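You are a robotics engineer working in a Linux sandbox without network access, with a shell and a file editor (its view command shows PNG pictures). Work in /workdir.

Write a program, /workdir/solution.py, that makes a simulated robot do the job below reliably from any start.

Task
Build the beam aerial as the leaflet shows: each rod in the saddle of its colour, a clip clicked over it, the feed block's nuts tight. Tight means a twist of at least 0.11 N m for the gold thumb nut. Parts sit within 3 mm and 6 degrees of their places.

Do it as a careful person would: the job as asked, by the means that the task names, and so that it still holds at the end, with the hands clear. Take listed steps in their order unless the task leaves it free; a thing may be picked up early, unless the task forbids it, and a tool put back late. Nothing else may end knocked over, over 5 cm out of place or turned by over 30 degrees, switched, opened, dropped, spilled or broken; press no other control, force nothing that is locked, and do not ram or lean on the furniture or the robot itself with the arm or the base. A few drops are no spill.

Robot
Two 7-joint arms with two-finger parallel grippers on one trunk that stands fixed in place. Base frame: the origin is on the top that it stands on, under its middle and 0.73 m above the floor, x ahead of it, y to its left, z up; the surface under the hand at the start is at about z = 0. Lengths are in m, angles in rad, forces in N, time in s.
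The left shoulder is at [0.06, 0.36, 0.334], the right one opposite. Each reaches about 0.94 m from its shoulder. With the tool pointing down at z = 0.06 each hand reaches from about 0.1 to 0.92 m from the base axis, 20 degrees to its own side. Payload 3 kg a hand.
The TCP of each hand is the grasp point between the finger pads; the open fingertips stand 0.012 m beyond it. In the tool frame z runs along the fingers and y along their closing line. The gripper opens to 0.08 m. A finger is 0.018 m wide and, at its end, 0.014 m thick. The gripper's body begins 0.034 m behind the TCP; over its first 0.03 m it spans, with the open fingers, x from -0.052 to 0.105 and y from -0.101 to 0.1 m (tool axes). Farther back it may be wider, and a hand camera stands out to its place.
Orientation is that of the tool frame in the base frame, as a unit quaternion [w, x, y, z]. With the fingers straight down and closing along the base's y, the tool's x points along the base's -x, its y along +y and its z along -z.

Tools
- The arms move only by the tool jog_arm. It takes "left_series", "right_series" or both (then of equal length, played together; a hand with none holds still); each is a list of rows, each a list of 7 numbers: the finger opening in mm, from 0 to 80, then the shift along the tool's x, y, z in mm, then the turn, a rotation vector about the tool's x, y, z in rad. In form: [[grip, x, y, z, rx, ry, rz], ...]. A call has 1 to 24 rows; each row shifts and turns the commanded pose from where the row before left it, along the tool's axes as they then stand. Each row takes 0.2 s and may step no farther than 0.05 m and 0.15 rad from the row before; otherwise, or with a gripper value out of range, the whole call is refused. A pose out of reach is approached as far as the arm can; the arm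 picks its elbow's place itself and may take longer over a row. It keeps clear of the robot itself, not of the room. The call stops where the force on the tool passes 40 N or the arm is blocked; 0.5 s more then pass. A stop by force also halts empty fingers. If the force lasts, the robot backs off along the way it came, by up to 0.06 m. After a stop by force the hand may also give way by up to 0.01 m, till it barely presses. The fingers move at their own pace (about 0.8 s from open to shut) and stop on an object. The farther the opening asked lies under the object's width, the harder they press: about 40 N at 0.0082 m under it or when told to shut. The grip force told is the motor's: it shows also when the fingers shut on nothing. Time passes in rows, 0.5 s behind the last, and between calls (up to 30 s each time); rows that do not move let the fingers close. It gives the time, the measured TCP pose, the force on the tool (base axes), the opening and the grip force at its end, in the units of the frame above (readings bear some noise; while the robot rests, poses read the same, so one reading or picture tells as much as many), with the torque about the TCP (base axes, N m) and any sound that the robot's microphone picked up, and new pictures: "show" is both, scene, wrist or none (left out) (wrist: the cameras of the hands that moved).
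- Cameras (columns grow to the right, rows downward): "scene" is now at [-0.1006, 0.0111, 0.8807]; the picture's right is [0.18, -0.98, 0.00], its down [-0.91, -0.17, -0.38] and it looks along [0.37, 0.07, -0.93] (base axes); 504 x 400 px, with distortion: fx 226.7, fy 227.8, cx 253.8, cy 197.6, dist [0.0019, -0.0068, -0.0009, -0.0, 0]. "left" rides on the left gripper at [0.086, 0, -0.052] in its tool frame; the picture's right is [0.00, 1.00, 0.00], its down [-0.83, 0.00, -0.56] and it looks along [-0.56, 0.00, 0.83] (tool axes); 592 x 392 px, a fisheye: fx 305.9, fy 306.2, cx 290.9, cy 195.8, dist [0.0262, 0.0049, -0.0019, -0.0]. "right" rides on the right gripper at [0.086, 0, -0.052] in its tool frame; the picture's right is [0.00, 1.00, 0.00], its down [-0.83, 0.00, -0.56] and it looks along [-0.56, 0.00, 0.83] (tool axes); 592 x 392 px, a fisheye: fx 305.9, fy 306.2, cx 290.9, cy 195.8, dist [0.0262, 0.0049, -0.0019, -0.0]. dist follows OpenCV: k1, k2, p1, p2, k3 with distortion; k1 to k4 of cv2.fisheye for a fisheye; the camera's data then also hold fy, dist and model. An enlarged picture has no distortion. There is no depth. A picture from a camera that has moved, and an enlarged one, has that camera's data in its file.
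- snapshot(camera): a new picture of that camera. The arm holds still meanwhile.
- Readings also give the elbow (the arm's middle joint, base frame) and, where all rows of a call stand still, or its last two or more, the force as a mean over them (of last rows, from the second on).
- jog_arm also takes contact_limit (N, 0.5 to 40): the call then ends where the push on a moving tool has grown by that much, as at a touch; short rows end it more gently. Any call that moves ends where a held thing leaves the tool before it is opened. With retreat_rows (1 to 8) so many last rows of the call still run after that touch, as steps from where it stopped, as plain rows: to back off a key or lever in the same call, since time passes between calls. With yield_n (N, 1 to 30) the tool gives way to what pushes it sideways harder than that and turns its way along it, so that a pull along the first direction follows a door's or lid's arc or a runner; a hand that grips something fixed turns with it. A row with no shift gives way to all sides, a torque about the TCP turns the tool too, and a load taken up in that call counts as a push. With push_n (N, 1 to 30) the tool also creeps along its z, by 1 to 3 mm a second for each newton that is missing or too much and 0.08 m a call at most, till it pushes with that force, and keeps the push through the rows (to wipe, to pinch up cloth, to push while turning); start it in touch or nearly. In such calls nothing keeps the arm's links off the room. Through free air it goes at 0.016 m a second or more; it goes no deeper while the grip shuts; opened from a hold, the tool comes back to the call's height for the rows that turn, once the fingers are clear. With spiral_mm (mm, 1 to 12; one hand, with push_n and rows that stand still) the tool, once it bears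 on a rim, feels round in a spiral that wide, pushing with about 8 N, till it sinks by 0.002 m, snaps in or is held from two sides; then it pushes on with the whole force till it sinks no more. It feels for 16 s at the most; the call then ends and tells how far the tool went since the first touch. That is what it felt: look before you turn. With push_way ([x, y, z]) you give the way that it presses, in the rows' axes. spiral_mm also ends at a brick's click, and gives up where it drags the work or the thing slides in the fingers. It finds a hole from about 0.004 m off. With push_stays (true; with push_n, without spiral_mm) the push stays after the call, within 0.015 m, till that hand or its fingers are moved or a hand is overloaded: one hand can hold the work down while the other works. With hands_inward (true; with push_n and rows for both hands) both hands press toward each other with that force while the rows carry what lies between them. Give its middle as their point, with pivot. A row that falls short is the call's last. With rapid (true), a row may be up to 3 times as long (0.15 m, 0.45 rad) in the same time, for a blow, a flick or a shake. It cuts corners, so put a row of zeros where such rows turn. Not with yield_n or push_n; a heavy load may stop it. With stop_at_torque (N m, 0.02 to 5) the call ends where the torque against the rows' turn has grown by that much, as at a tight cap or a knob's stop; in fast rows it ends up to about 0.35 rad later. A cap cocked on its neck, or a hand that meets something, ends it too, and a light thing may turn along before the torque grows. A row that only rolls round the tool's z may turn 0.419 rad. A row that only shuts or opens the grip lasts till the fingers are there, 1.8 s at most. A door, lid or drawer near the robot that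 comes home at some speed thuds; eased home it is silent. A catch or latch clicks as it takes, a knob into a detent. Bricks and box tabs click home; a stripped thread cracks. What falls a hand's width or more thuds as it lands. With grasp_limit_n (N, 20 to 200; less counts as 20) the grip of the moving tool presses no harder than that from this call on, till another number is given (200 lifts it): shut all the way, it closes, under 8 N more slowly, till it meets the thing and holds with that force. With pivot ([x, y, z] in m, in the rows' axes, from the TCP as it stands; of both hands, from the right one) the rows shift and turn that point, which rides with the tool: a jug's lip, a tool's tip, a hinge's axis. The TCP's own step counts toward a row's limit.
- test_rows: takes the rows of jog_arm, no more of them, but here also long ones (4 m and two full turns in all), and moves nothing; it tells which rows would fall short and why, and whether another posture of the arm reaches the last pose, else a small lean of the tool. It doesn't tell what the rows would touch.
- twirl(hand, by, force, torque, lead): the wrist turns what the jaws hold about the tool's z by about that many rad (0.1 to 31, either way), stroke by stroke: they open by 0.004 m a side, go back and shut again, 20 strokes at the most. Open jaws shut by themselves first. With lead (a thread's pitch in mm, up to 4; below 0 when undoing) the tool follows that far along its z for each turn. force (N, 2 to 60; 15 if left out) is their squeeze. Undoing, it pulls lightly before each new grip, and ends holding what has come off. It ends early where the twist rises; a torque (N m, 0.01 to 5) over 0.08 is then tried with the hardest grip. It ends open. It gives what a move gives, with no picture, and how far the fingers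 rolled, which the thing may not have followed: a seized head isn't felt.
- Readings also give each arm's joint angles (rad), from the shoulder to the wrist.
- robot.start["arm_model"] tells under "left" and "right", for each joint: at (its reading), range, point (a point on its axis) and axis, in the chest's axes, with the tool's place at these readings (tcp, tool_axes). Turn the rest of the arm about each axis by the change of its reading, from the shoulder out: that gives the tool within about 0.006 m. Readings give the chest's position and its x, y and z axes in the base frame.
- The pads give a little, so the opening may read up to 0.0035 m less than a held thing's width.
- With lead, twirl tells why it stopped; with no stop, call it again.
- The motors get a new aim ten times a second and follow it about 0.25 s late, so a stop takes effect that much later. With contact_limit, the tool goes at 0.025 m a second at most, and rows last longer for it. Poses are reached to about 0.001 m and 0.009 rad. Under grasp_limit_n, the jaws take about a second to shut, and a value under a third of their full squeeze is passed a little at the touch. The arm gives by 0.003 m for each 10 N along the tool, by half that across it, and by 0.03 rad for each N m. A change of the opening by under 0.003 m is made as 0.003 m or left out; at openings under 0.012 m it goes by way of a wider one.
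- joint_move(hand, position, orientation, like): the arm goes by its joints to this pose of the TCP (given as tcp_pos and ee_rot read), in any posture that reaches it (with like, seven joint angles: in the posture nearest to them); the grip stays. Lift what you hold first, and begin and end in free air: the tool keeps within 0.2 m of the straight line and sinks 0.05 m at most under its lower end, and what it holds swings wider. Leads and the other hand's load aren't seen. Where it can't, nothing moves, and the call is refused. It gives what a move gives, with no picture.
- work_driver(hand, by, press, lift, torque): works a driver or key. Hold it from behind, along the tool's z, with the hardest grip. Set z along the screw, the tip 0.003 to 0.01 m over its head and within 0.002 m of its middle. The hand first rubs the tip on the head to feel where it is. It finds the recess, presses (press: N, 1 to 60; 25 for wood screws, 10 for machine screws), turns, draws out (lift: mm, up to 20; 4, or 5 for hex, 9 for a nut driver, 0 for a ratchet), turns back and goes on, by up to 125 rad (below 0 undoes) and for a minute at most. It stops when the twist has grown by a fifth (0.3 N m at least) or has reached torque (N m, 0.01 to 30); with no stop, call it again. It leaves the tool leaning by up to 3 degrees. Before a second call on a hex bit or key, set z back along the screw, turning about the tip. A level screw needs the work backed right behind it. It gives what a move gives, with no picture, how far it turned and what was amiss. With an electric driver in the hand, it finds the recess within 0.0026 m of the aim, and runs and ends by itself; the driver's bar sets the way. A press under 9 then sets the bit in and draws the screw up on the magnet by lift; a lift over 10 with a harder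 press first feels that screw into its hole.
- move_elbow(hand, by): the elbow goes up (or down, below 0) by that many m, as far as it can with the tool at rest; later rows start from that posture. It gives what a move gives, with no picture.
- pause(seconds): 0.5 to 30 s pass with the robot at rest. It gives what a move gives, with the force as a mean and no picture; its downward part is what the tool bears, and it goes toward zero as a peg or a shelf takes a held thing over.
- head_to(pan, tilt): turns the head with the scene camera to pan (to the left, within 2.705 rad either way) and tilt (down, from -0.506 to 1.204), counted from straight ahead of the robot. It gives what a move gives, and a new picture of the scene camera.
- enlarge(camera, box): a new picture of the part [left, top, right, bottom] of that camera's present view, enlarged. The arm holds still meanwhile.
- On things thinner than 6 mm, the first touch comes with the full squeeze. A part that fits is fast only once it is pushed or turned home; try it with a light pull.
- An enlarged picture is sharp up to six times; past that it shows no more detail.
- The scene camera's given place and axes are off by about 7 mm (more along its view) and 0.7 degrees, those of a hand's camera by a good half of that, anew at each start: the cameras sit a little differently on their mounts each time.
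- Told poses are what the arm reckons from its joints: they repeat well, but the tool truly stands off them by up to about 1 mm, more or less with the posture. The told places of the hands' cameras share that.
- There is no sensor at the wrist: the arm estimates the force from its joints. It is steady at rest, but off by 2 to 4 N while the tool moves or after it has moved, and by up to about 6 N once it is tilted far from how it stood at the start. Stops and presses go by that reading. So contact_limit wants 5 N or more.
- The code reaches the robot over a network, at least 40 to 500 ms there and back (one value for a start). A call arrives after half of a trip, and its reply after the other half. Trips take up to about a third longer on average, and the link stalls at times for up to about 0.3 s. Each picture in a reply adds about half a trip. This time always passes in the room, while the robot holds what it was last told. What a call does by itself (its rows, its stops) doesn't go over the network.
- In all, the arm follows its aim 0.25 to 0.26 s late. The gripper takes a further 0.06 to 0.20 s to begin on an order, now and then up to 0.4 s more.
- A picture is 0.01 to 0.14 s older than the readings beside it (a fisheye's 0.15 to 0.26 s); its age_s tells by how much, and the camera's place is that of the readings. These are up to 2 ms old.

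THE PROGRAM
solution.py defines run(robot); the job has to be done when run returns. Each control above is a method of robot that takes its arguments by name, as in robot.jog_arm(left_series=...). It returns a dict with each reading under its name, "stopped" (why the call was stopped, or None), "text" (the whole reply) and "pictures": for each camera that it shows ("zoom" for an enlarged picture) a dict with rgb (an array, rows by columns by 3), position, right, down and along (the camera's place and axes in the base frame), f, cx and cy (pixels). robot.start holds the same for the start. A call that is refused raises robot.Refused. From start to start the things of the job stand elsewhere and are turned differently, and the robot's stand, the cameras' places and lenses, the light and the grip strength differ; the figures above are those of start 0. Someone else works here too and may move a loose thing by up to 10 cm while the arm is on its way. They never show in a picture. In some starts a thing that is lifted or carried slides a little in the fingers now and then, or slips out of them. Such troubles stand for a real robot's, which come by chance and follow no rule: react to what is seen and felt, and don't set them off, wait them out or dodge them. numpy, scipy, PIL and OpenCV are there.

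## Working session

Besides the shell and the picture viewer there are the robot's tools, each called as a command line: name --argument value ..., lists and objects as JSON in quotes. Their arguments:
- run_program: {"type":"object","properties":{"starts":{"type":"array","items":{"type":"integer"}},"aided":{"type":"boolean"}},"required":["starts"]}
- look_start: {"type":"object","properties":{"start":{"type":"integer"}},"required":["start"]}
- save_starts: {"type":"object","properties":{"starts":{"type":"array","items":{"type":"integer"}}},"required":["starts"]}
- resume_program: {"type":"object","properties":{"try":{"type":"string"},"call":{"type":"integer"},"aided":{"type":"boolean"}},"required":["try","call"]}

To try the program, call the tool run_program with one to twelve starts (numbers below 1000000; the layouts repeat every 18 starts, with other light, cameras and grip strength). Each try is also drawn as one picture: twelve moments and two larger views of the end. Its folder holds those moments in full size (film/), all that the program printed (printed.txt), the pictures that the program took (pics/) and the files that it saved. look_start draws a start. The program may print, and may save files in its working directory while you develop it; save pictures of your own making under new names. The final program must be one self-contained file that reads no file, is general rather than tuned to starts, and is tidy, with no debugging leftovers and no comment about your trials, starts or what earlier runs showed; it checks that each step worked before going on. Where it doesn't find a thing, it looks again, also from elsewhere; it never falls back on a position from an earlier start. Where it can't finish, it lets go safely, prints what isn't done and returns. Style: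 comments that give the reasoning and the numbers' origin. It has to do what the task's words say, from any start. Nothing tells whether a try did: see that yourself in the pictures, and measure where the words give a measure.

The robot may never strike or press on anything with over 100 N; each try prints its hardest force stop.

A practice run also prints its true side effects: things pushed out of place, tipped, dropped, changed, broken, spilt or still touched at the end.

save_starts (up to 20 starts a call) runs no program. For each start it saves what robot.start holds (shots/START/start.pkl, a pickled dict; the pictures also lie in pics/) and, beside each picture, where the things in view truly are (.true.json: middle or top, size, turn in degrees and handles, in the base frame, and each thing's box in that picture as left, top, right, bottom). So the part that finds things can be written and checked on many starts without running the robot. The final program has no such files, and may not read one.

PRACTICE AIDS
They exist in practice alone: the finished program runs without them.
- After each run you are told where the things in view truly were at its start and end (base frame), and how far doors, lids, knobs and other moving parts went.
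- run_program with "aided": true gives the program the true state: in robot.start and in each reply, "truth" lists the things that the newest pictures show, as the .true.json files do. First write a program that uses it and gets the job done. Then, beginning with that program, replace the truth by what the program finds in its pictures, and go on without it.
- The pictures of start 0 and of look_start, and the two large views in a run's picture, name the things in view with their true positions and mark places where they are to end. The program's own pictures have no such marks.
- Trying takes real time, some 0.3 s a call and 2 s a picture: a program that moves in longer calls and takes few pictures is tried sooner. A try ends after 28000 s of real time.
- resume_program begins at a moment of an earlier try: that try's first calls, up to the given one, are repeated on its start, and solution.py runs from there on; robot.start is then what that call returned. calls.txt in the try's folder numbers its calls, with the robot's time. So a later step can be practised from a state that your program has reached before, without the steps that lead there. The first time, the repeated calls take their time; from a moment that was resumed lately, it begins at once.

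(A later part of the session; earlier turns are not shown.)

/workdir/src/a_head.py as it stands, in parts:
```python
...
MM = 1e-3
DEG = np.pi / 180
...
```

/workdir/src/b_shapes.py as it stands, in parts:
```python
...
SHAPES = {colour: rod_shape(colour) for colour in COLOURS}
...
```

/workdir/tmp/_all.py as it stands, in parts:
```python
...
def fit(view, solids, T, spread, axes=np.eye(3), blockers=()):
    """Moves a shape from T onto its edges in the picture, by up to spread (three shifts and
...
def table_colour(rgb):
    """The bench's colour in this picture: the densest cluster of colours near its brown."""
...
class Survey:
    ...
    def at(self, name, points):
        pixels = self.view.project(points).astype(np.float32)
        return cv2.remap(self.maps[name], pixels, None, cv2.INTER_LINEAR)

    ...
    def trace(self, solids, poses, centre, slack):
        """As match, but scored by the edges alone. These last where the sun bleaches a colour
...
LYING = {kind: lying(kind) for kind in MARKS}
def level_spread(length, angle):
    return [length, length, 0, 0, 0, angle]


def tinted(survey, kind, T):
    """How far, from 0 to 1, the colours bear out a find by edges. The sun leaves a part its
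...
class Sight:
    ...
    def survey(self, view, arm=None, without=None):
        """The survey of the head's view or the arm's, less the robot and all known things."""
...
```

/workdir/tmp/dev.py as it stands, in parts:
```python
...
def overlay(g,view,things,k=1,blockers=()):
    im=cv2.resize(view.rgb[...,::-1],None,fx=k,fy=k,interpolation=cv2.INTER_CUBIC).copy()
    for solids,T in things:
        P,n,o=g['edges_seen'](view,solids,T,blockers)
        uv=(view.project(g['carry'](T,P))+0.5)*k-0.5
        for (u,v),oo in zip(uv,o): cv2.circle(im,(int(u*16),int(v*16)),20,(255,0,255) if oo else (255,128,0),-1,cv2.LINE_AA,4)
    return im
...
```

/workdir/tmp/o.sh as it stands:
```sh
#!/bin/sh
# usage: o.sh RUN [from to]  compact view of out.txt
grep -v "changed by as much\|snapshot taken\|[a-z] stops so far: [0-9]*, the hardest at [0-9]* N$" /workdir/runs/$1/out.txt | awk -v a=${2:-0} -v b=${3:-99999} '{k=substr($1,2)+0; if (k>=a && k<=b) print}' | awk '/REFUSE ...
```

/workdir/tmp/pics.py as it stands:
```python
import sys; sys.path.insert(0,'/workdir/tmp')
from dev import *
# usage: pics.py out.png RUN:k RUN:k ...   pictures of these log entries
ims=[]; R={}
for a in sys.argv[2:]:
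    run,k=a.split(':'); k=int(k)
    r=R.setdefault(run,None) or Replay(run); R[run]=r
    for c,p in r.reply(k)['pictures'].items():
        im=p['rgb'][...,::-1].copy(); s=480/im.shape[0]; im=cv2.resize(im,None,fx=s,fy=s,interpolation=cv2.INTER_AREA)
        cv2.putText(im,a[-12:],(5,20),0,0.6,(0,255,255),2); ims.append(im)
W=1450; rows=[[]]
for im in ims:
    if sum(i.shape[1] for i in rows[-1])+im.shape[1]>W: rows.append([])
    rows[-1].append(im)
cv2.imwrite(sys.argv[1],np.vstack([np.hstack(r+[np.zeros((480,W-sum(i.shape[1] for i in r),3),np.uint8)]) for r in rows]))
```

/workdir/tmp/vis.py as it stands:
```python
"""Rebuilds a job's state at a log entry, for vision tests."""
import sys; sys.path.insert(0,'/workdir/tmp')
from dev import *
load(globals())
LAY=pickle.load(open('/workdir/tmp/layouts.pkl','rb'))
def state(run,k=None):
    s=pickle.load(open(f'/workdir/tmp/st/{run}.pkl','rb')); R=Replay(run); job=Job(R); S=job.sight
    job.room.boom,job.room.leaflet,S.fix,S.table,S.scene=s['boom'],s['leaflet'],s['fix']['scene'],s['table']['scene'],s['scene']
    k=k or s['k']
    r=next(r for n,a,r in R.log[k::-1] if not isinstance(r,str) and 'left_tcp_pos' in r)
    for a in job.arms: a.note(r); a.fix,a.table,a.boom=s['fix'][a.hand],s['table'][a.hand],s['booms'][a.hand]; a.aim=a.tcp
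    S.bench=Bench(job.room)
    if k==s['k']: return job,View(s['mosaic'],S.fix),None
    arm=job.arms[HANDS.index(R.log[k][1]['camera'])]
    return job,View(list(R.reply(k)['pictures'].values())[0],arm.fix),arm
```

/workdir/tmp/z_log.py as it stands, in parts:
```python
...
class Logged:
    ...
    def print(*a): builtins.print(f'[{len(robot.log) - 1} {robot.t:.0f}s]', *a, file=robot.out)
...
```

View /workdir/tmp/a.png

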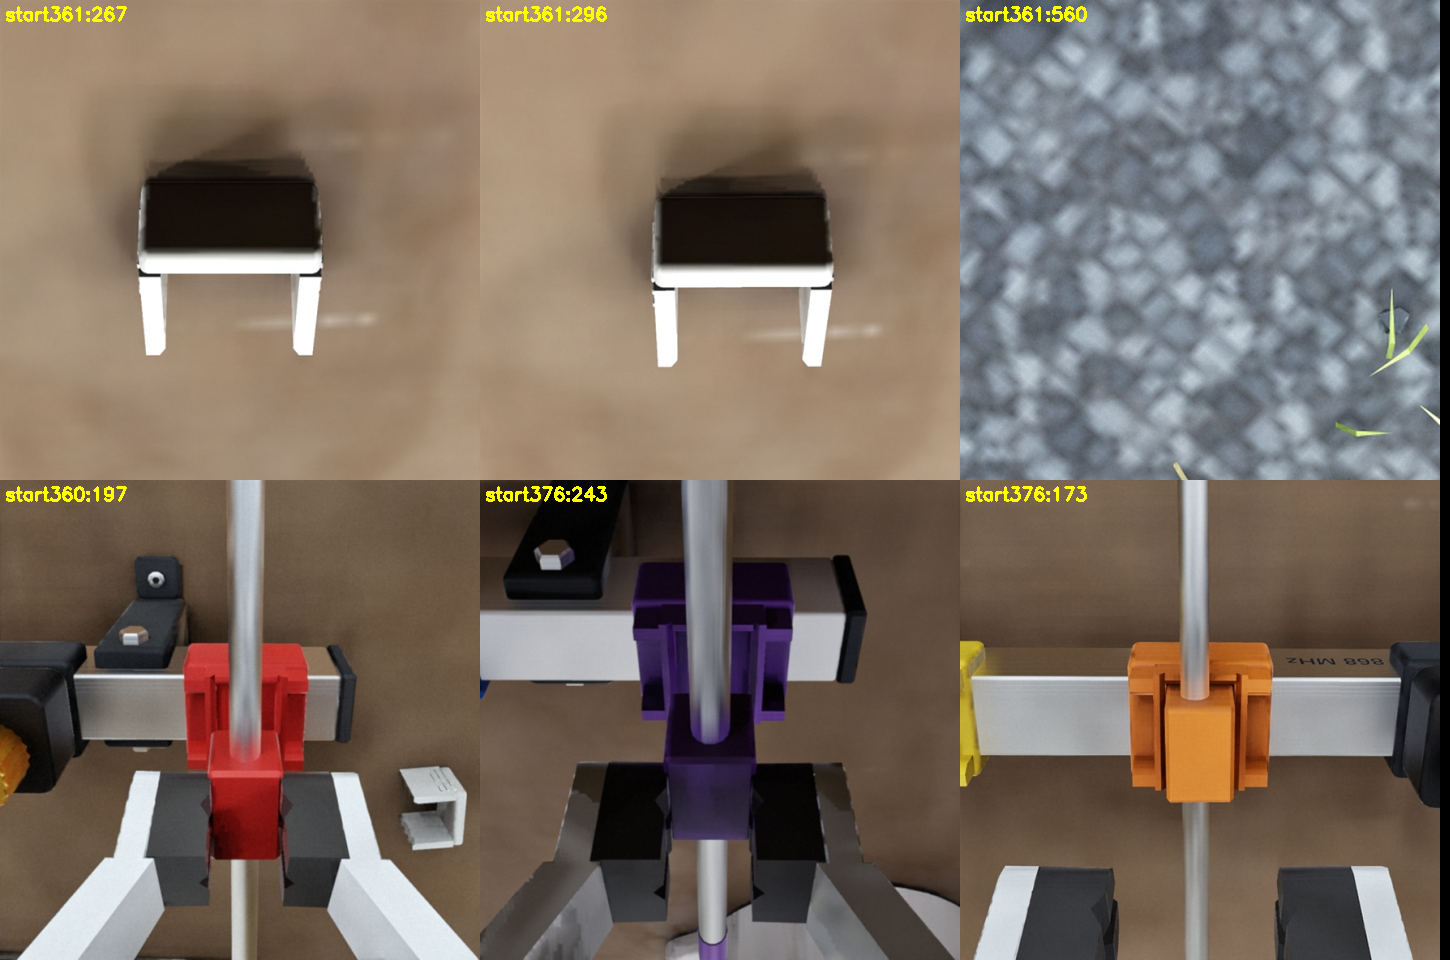

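```bash
cd /workdir; export OMP_NUM_THREADS=1 OPENBLAS_NUM_THREADS=1; (python3 tmp/states.py 020_start360 020_start361 020_start362 020_start367 020_start370 020_start371 & python3 tmp/states.py 020_start372 020_start373 020_start374 020_start375 020_start376 020_start377; wait) >/dev/null; cd tmp; cat > t33.py <<'E'
from vis import *
def probe(run,k,kind,at,slack=0.014,out=None):
    job,view,arm=state(run,k); S=job.sight.survey(view,arm); solids=SHAPES[kind]; at=np.array([*at,0]); ims=[]
    print(run,k,'table',arm.table.round(),table_colour(view.rgb).round())
    for way in (S.match,S.trace):
        for poses in LYING[kind]:
            score,T=way(solids,poses,at,slack)
            for size in (1,0.4): T,share=fit(view,solids,T,level_spread(3.5*MM*size,14*DEG*size),blockers=S.blockers)
            print('  ',way.__name__,T[2,:3].round(),round(score,2),'share',round(share,2),'trace',round(S.trace(solids,[T],np.zeros(3),MM)[0],2),'tint',round(tinted(S,kind,T),2),((T[:2,3]-at[:2])/MM).round(1))
            if poses is LYING[kind][0]: ims.append(overlay(globals(),view,[(solids,T)]))
    return ims+[cv2.cvtColor((255*S.maps[SHAPES[kind][0].stuff]).astype(np.uint8),cv2.COLOR_GRAY2BGR)]
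if __name__=='__main__':
    ims=probe('020_start361',267,'clip',(0.502,-0.335))
    cv2.imwrite('a.png',np.hstack([cv2.resize(i,(450,450)) for i in ims]))
E
python3 t33.py; cd ..; for r in 372 373; do tmp/o.sh 020_start$r | grep -B3 "isn't where" | grep "examine\|found" | cut -c1-110; done
```

```text
020_start361 267 table [164. 139. 115.] [158. 134. 111.]
   match [0. 1. 0.] 0.15 share 0.78 trace 0.73 tint 0.33 [ 0.2 -0.7]
   match [0. 0. 1.] 0.13 share 0.44 trace 0.4 tint 0.29 [ 3.4 -0.9]
   match [ 0.  0. -1.] 0.15 share 0.5 trace 0.39 tint 0.29 [ 2.9 -1.2]
   match [-1.  0.  0.] 0.09 share 0.21 trace 0.13 tint 0.0 [18.9 -5.7]
   trace [0. 1. 0.] 0.66 share 0.78 trace 0.73 tint 0.33 [ 0.2 -0.7]
   trace [0. 0. 1.] 0.36 share 0.25 trace 0.35 tint 0.0 [-2.5 -5.8]
   trace [ 0.  0. -1.] 0.43 share 0.48 trace 0.37 tint 0.28 [ 2.9 -0.4]
   trace [-1.  0.  0.] 0.31 share 0.26 trace 0.24 tint 0.0 [5.1 0.5]
[108 268s] examine clip left 0.05 (([-4.033, -4.422, 0. ]), ([0., 1., 0.]))
[114 281s] found clip 0.54 [ 0.382 -0.101 0.008 ] [0. 1. 0.]
[116 291s] examine clip left 0.04 (([ 0.330, -3.076, 2.35 ]), ([0., 0., 1.]))
[132 324s] examine clip left 0.0 False
[137 337s] found clip 0.37 [ 0.347 -0.048 0.008 ] [0. 1. 0.]
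[139 356s] examine clip left 0.18 (([ 0.170, -0.221, 0. ]), ([0., 1., 0.]))
[144 362s] found clip 0.48 [ 0.346 -0.048 0.008 ] [0. 1. 0.]
[146 378s] examine clip left 0.17 (([ 0.728, -0.403, 0. ]), ([0., 1., 0.]))
[81 213s] examine clip left 0.0 False
[416 1169s] examine clip left 0.13 (([-2.176, -5.113, 0. ]), ([0., 1., 0.]))
[423 1194s] examine clip left 0.59 (([-0.675, -0.788, 0. ]), ([0., 1., 0.]))
[426 1204s] examine clip left 0.11 (([-4.637, -6.216, 0. ]), ([0., 1., 0.]))
[445 1246s] found clip 0.63 [ 0.243 -0.099 0.008 ] [0. 1. 0.]
[447 1262s] examine clip left 0.13 (([-2.093, -5.262, 0. ]), ([0., 1., 0.]))
```

View /workdir/tmp/a.png

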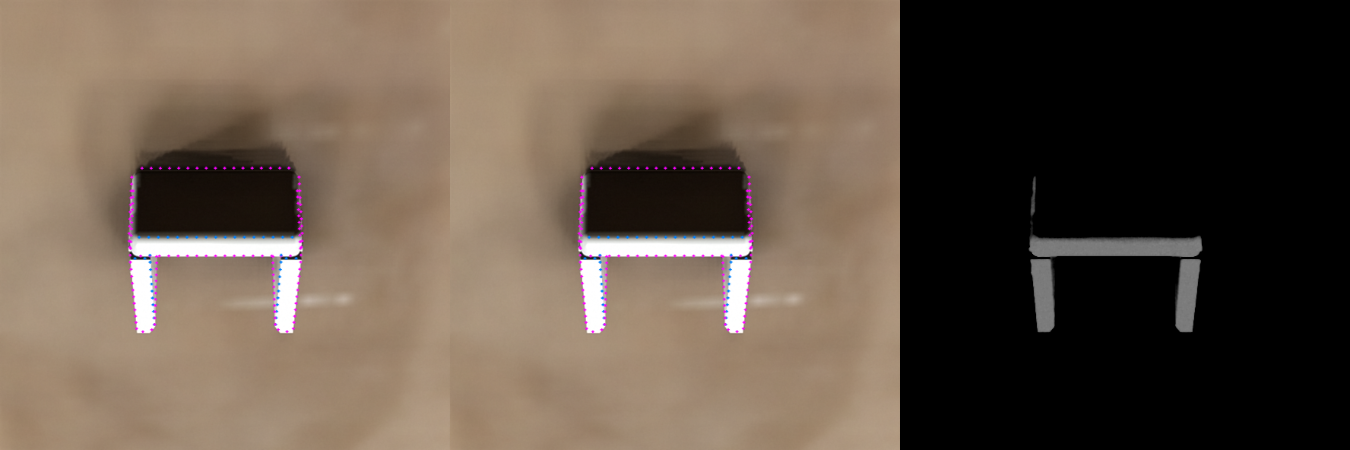

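```bash
cd /workdir; python3 tmp/pics.py tmp/a.png 020_start372:108 020_start372:116 020_start372:139 020_start373:416 020_start373:426 020_start373:447 2>&1 | tail -3; tmp/o.sh 020_start372 100 150 | grep "MOVE\|grasp" | cut -c1-130; tmp/o.sh 020_start373 410 448 | grep "MOVE\|grasp" | cut -c1-130
```

```text
[105 257s] MOVE clip left [0.439 0.447 0.008 ] 0.92 [ 0.384 -0.100 0.008 ] [-0.269 0.034 -0.962]
[114 281s] MOVE clip left [0.439 0.447 0.008 ] 0.85 [ 0.382 -0.101 0.008 ] [-0.269 0.040 -0.962]
[123 303s] MOVE clip left [0.439 0.447 0.008 ] 0.85 [ 0.382 -0.101 0.008 ] [-0.269 0.038 -0.962]
[125 313s] MOVE clip left [0.439 0.447 0.008 ] 0.34 [ 0.382 -0.101 0.008 ] [-0.269 0.037 -0.962]
[129 321s] grasp clip 0.0 0.020 [0.251 0.248 0.049]
[131 324s] MOVE clip left [0.439 0.447 0.008 ] 0.34 [ 0.382 -0.101 0.008 ] [-0.269 0.037 -0.962]
[137 337s] MOVE clip left [ 0.140 -0.183 0.008 ] 1.09 [ 0.347 -0.048 0.008 ] [-0.473 0.041 -0.879]
[144 362s] MOVE clip left [ 0.140 -0.183 0.008 ] 0.94 [ 0.346 -0.048 0.008 ] [-0.473 0.048 -0.879]
[412 1161s] MOVE clip left [0.664 0.296 0.008 ] 1.19 [ 0.243 -0.099 0.008 ] [ 0.212 0.517 -0.829 ]
[420 1182s] MOVE clip left [0.515 0.444 0.008 ] 1.24 [ 0.244 -0.100 0.008 ] [-0.264 0.395 -0.879]
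[423 1194s] MOVE clip left [0.473 0.444 0.008 ] 1.39 [ 0.243 -0.101 0.008 ] [ 0.219 0.514 -0.829 ]
[445 1246s] MOVE clip left [0.515 0.444 0.008 ] 1.28 [ 0.243 -0.099 0.008 ] [ 0.207 0.519 -0.829 ]
```

View /workdir/tmp/a.png

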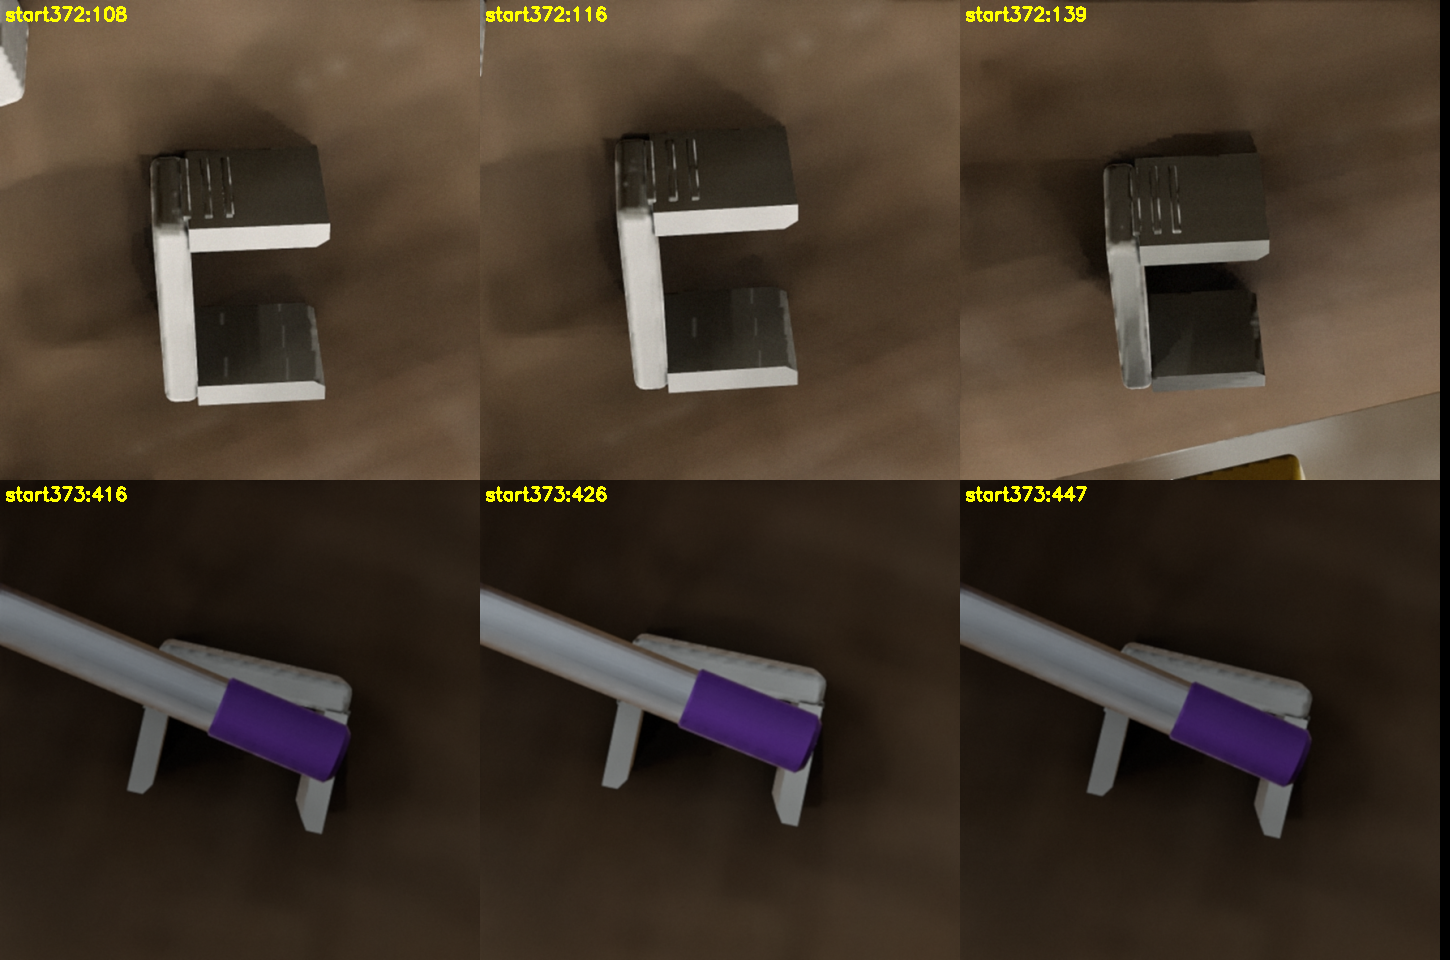

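```bash
cd /workdir; wc -l src/*.py; ls tmp | head -80; cat tmp/mk.sh
```

```text
    77 src/a_head.py
   188 src/b_shapes.py
   101 src/c_view.py
   122 src/d_fit.py
   228 src/e_match.py
   143 src/g_chain.py
   124 src/h_room.py
   278 src/i_arm.py
   333 src/j_plan.py
   391 src/k_sight.py
   392 src/m_job.py
  2377 total
_all.py
a.png
b.png
ba.py
base.py
cal0.pkl
cal1.pkl
dbg.py
det.py
dev.py
draw.py
e1.py
e2.py
e3.py
e4.py
e5.py
ed.py
f.sh
g.sh
inplace.pkl
layouts.pkl
layouts.py
m0.png
m1.png
m2.png
mk.sh
mk_layouts.py
mont.py
o.sh
o1.txt
o2.txt
p1.txt
p2.txt
pics.py
plan_test.py
proto.py
s1.py
sheet.py
showlog.py
solution_017.py
st
states.py
t1.py
t10.py
t11.py
t12.py
t13.py
t14.py
t15.py
t16.py
t17.py
t18.py
t2.py
t20.py
t21.py
t22.py
t23.py
t24.py
t25.py
t26.py
t27.py
t28.py
t3.py
t30.py
t31.py
t32.py
t33.py
t4.py
t5.py
t6.py
t7.py
t8.py
t9.py
top.txt
tri.py
truth.txt
v.png
vis.py
z_exp.py
z_log.py
#!/bin/sh
# usage: mk.sh extra files...  -> solution.py
cd /workdir; cat src/*.py "$@" > solution.py; python3 -c "import ast;ast.parse(open('solution.py').read())" && wc -l solution.py
```

```bash
cd /workdir; cat src/a_head.py src/b_shapes.py src/c_view.py
```

```text
import heapq
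import itertools

import cv2
import numpy as np
from scipy.optimize import least_squares
from scipy.spatial import ConvexHull, cKDTree
from scipy.spatial.transform import Rotation

MM = 1e-3
DEG = np.pi / 180
HANDS = ("left", "right")
UP = np.array([0.0, 0.0, 1.0])


# ----------------------------------------------------------------------------------------
# Poses are 4 x 4 matrices in the base frame.
# ----------------------------------------------------------------------------------------

def pose(at=(0, 0, 0), turn=(0, 0, 0)):
    """A pose from a place and a rotation vector or matrix."""
    T = np.eye(4)
    T[:3, :3] = turn if np.shape(turn) == (3, 3) else cv2.Rodrigues(np.array(turn, float))[0]
    T[:3, 3] = at
    return T


def shift(x=0.0, y=0.0, z=0.0):
    return pose((x, y, z))


def turn(x=0.0, y=0.0, z=0.0):
    return pose(turn=(x, y, z))


def downward(at, yaw):
    """The tool pointing down with its fingers closing along that bearing."""
    return pose(at, (0, 0, yaw - np.pi / 2)) @ turn(y=np.pi)


def about(point, spin):
    """The turn by a rotation vector about a point."""
    return pose(point, spin) @ pose(-point)


def bearing(v):
    return np.arctan2(v[1], v[0])


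def inverse(T):
    return pose(-T[:3, :3].T @ T[:3, 3], T[:3, :3].T)


def carry(T, points):
    return np.asarray(points) @ T[:3, :3].T + T[:3, 3]


def rotvec(T):
    return Rotation.from_matrix(T[..., :3, :3]).as_rotvec()


def norm(v):
    return np.linalg.norm(v, axis=-1)


def unit(v):
    return v / np.maximum(norm(v), 1e-12)[..., None]


def apart(A, B):
    """The distance and the angle between two poses."""
    return norm(A[:3, 3] - B[:3, 3]), norm(rotvec(inverse(A) @ B))


def ramp(x, zero, one):
    return np.clip((x - zero) / (one - zero), 0, 1)


# ----------------------------------------------------------------------------------------
# Shapes: unions of convex solids. Sizes are in mm, measured in enlarged pictures.
# ----------------------------------------------------------------------------------------

class Solid:
    """The convex hull of some corners (mm), grown by the radius of its rounded edges."""

    def __init__(self, corners, stuff, radius=0.0):
        self.corners = np.array(corners, float) * MM
        self.stuff, self.radius = stuff, radius * MM
        hull = ConvexHull(self.corners)
        self.planes = np.unique(hull.equations.round(7), axis=0)
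        self.planes[:, 3] -= self.radius
        edges = []
        for face, neighbours in enumerate(hull.neighbors):
            for corner, other in enumerate(neighbours):
                n1, n2 = hull.equations[face, :3], hull.equations[other, :3]
                if other > face and n1 @ n2 < 0.9999:
                    a, b = self.corners[np.delete(hull.simplices[face], corner)]
                    count = max(1, round(norm(b - a) / (1.5 * MM)))
                    for t in (np.arange(count) + 0.5) / count:
                        edges.append([a + t * (b - a), unit(b - a), n1, n2])
        # Points along the edges, each with the edge's direction and its two faces' normals.
        self.points, self.along, self.n1, self.n2 = np.array(edges).transpose(1, 0, 2)
        self.middle = self.corners.mean(0)
        self.reach = norm(self.corners - self.middle).max() + self.radius
        self.hull = self.corners + 0.9 * self.radius * np.sign(self.corners - self.middle)

    def hides(self, eye, points):
        """Which points this solid hides from the eye. Its skin, where its own edges lie,
        doesn't count."""
        offsets = self.planes[:, 3] + 0.1 * MM + 0.45 * self.radius
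        at_eye, at_point = self.planes[:, :3] @ eye + offsets, points @ self.planes[:, :3].T + offsets
        with np.errstate(divide="ignore", invalid="ignore"):
            t = at_eye / (at_eye - at_point)
        enter = np.where((at_eye > 0) & (at_point <= 0), t, 0).max(1)
        leave = np.where((at_eye <= 0) & (at_point > 0), t, 1).min(1)
        return (enter < leave) & ~((at_eye > 0) & (at_point > 0)).any(1)

    def gap(self, points):
        """The points' distance from the solid: exact beside a face, a little less at a corner."""
        return (points @ self.planes[:, :3].T + self.planes[:, 3]).max(-1)


def box(x, y, z, stuff, radius=0.0):
    """Each span is (from, to), or a width about zero."""
    spans = [sorted(s) if np.ndim(s) else (-s / 2, s / 2) for s in (x, y, z)]
    return Solid(list(itertools.product(*[(a + radius, b - radius) for a, b in spans])),
                 stuff, radius)


def lathe(rings, stuff, axis=2, at=(0, 0, 0), sides=20):
    """A round solid through rings of (place along the axis, diameter)."""
    angles = np.arange(sides) * 2 * np.pi / sides
    corners = [np.roll([d / 2 * np.cos(a), d / 2 * np.sin(a), h], axis - 2) + at
               for h, d in rings for a in angles]
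    return Solid(corners, stuff)


def cylinder(span, diameter, stuff, **more):
    return lathe([(span[0], diameter), (span[1], diameter)], stuff, **more)


COLOURS = ("red", "orange", "yellow", "green", "blue", "purple")
ROD_LENGTH = dict(zip(COLOURS, (174, 153, 150, 147, 144, 140)))

# Each part has its origin in its middle and, once it is built in, x along the boom and z up.


def rod_shape(colour):
    end = ROD_LENGTH[colour] / 2
    solids = [box(14, 22, 14, colour, 1.0)]
    for s in (-1, 1):
        solids += [cylinder((s * 11, s * (end - 14)), 6, "pale", axis=1, sides=12),
                   cylinder((s * (end - 14), s * end), 7, colour, axis=1, sides=12)]
    return solids


def block_shape():
    outline = [(sx * (29 + 4 * np.cos(a)), sy * (9 + 4 * np.sin(a)), z) for sx in (-1, 1)
               for sy in (-1, 1) for a in np.linspace(0, np.pi / 2, 5) for z in (-6, 6)]
    return [Solid(outline, "black", 1.0)] + [
        solid for s in (-1, 1) for solid in (
            cylinder((s * 14, s * 82), 6, "orange", axis=1, sides=12),
            cylinder((-7.05, 7.05), 5.6, "hole", at=(s * 22, 0, 0), sides=12))]


def nut_shape():
    return [cylinder((-3.5, 6.5), 17.5, "gold"), cylinder((-6.5, -3.5), 11, "gold"),
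            cylinder((-6.55, 6.55), 5.4, "hole", sides=12)]


def clip_shape():
    leg = [(10.45, 6.1), (13.6, 6.1), (13.6, -10.3), (11.5, -10.3), (10.45, -9.3)]
    return [box(27.1, 15.9, (6.1, 10.35), "pale", 0.9)] + [
        Solid([(s * x, y, z) for x, z in leg for y in (-7.95, 7.95)], "pale") for s in (-1, 1)]


SHAPES = {colour: rod_shape(colour) for colour in COLOURS}
SHAPES.update(block=block_shape(), nut=nut_shape(), clip=clip_shape())

# The boom's origin is on the table under the yellow saddle; x runs towards purple.
SADDLE_X = dict(zip(COLOURS, (-227, -67, 0, 67, 134, 201)))
SEAT_X = -147
STUD_X = (SEAT_X - 22, SEAT_X + 22)
STAND_X = (-195.3, 167.6)
DECK = 52  # height of the saddles' floors and of the feed block's seat
WALL = 58  # height of the saddles' walls and guide posts
STUD_TOP = 77.5


def saddle_shape(colour):
    x = SADDLE_X[colour]
    solids = [box((x - 16, x + 16), 29, (38, DECK), colour, 1.5)]
    for s in (-1, 1):
        solids += [box((x + s * 8.7, x + s * 10), 28.2, (DECK, WALL), colour),
                   box((x - 7.4, x + 7.4), (s * 12.7, s * 14.1), (DECK, WALL), colour)]
        solids += [box((x + s * 10, x + s * 15), (t * 10, t * 13.1), (DECK, WALL), colour)
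                   for t in (-1, 1)]
    return solids


def boom_shape():
    solids = [box((-253, 228), 20.3, (30.2, 49.9), "pale", 0.8),
              box((-256.5, -253), 21.6, (29.2, 50.8), "black", 0.8),
              box((228, 231.7), 21.6, (29.2, 50.8), "black", 0.8),
              box((SEAT_X - 35, SEAT_X + 35), 30, (38, DECK), "black", 1.5),
              cylinder((15, 24), 6, "gold", axis=1, at=(SEAT_X, 0, 45), sides=12)]
    solids += [lathe([(DECK, 4.8), (STUD_TOP - 3, 4.8), (STUD_TOP, 1.4)], "gold", at=(x, 0, 0),
                     sides=12) for x in STUD_X]
    for x, s in itertools.product(STAND_X, (-1, 1)):
        solids += [box((x - 10, x + 10), (s * 10, s * 16), (0, 47), "black", 1.0),
                   box((x - 7.5, x + 7.5), (s * 16, s * 32), (0, 4), "black", 1.0)]
    return solids + [solid for colour in COLOURS for solid in saddle_shape(colour)]


SHAPES["boom"] = boom_shape()

# The leaflet's origin is the middle of its foot, with y towards the wall. The sheet leans back
# by 30 degrees on a prop that ends 193 mm behind.
SHAPES["leaflet"] = [Solid([(x, y + t, z) for x in (-210, 210) for y, z in ((0, 2), (150, 263))
                            for t in (0, 1.5)], "pale")]
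LEAFLET_ROOM = Solid([(x, y, z) for x in (-210, 210)
                      for y, z in ((-2, 0), (150, 265), (193, 265), (193, 0))], "pale")


def skin(solids):
    """Points on a shape's surface, about 4 mm apart, its corners among them."""
    solids = [solid for solid in solids if solid.stuff != "hole"]
    points = [solid.hull for solid in solids]
    for solid in solids:
        for a, b, c in solid.hull[ConvexHull(solid.hull).simplices]:
            count = int(max(norm(b - a), norm(c - a)) / (2 * MM)) + 2
            s, t = np.array(np.nonzero(np.tri(count)[::-1]))[..., None] / (count - 1)
            points.append(a + s * (b - a) + t * (c - a))
    points = np.vstack(points)
    return points[np.unique(np.floor(points / (4 * MM)), axis=0, return_index=True)[1]]


SKINS = {kind: skin(solids) for kind, solids in SHAPES.items()}
CORNERS = {kind: np.vstack([solid.hull for solid in solids]) for kind, solids in SHAPES.items()}


def resting(kind, T):
    """T, raised or lowered till the part touches the bench."""
    return shift(z=-carry(T, CORNERS[kind])[:, 2].min()) @ T


class Seat:
    """The place of one part in the aerial: its middle at x and z (mm) on the boom."""

    def __init__(self, name, kind, x, z, needs=None):
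        self.name, self.kind, self.needs = name, kind, needs
        self.pose = shift(x * MM, 0, z * MM)


def leaflet_steps():
    """The seats in the leaflet's order: feed block, nuts, rods, clips."""
    block = Seat("feed block", "block", SEAT_X, 59)
    nuts = [Seat(f"thumb nut {k + 1}", "nut", x, 72.5, block) for k, x in enumerate(STUD_X)]
    rods = [Seat(f"{colour} rod", colour, SADDLE_X[colour], 61) for colour in COLOURS]
    clips = [Seat(f"clip on the {rod.name}", "clip", SADDLE_X[rod.kind], 62.3, rod) for rod in rods]
    return [block, *nuts, *rods, *clips]


SEATS = leaflet_steps()


# ----------------------------------------------------------------------------------------
# Pictures, and fitting a shape's edges to them.
# ----------------------------------------------------------------------------------------

class View:
    """A picture with its camera; fix is the pose of the true camera in the told one."""

    def __init__(self, picture, fix=None):
        self.picture = picture
        axes = np.column_stack([picture[k] for k in ("right", "down", "along")])
        self.told = pose(picture["position"], Rotation.from_matrix(axes).as_matrix())
        self.camera = self.told if fix is None else self.told @ fix
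        self.f = np.array([picture["f"], picture.get("fy", picture["f"])])
        self.centre = np.array([picture["cx"], picture["cy"]])
        self.rgb = np.asarray(picture["rgb"])
        self.size = np.array(self.rgb.shape[1::-1])
        self.smooth = None

    @property
    def eye(self):
        return self.camera[:3, 3]

    def project(self, points):
        local = (points - self.eye) @ self.camera[:3, :3]
        model, k = self.picture.get("model"), self.picture.get("dist")
        if model == "fisheye":
            r = np.maximum(norm(local[..., :2]), 1e-9)
            a = np.minimum(np.arctan2(r, local[..., 2]), 1.5)
            flat = local[..., :2] * (a * np.polyval([*k[::-1], 1], a * a) / r)[..., None]
        else:
            flat = local[..., :2] / np.maximum(local[..., 2:], 1e-4)
            if model:  # The tangential terms move a point by under a pixel and are left out.
                r2 = np.minimum((flat ** 2).sum(-1, keepdims=True), 3)
                flat = flat * np.polyval([k[4], k[1], k[0], 1], r2)
        return flat * self.f + self.centre

    def shows(self, pixels, margin=2):
        return ((pixels >= margin) & (pixels <= self.size - 1 - margin)).all(-1)

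    def scale(self, point):
        """Pixels to the metre at that point."""
        across = unit(np.cross(point - self.eye, self.camera[:3, 1]))
        return norm(self.project(point + MM * across) - self.project(point)) / MM

    def profile(self, pixels):
        """Colours at the pixels, as lightness and two colour differences of like weight."""
        if self.smooth is None:
            mix = np.array([[0.3, 0.5, 0.2], [1.0, -1.0, 0.0], [-0.4, -0.4, 0.8]], np.float32)
            self.smooth = cv2.GaussianBlur(np.log(self.rgb.astype(np.float32) + 25) @ mix.T,
                                           (0, 0), 0.8)
        return cv2.remap(self.smooth, pixels.astype(np.float32), None, cv2.INTER_LINEAR,
                         borderMode=cv2.BORDER_REPLICATE)


def hidden(eye, points, things):
    """Which points the things, pairs of (solids, pose), hide from the eye."""
    out = np.zeros(len(points), bool)
    rays = unit(points - eye)
    for solids, T in things:
        middles = carry(T, [solid.middle for solid in solids]) - eye
        off_ray = (middles ** 2).sum(1)[:, None] - (middles @ rays.T) ** 2
        near = off_ray < np.array([solid.reach for solid in solids])[:, None] ** 2
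        for k in np.nonzero(near.any(1))[0]:
            own = (np.vstack([eye, points[near[k]]]) - T[:3, 3]) @ T[:3, :3]
            out[near[k]] |= solids[k].hides(own[0], own[1:])
    return out


def edges_from(eye, solids, T, blockers=()):
    """Points on the shape's edges that are in sight from the eye, the edges' directions, the way
    out across them (all in the shape's frame), and which are on an outline, not a crease."""
    own_eye, found = carry(inverse(T), eye), []
    for solid in solids:
        sight = unit(own_eye - solid.points)
        front1, front2 = (sight * solid.n1).sum(1) > 0, (sight * solid.n2).sum(1) > 0
        outline = front1 != front2
        keep = outline | (front1 & front2 & ((solid.n1 * solid.n2).sum(1) < 0.8))
        keep &= np.abs((solid.along * sight).sum(1)) < 0.95
        found.append(np.column_stack([solid.points, solid.along, sight, solid.n1 + solid.n2, outline,
                                      np.full(len(keep), solid.radius)])[keep])
    points, along, sight, out, outline, radius = np.hsplit(np.vstack(found), [3, 6, 9, 12, 13])
    side = unit(np.cross(along, sight))
    side *= np.sign((side * out).sum(1, keepdims=True))
    points = points + radius * np.where(outline, side, unit(out))
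    keep = ~hidden(eye, carry(T, points), [(solids, T), *blockers])
    return points[keep], along[keep], side[keep], outline[keep, 0] > 0


def edges_seen(view, solids, T, blockers=()):
    """The points on edges that the view shows, the edges' normals in the picture, and which are
    on an outline."""
    found = edges_from(view.eye, solids, T, blockers)
    shown = view.shows(view.project(carry(T, found[0])), 4)
    points, along, side, outline = (column[shown] for column in found)
    pixels = view.project(carry(T, points))
    tangent = unit(view.project(carry(T, points + 0.2 * MM * along)) - pixels)
    normals = tangent[:, ::-1] * [1, -1]
    outward = view.project(carry(T, points + 0.2 * MM * side)) - pixels
    normals *= np.where((normals * outward).sum(1) < 0, -1, 1)[:, None]
    return points, normals, outline
```

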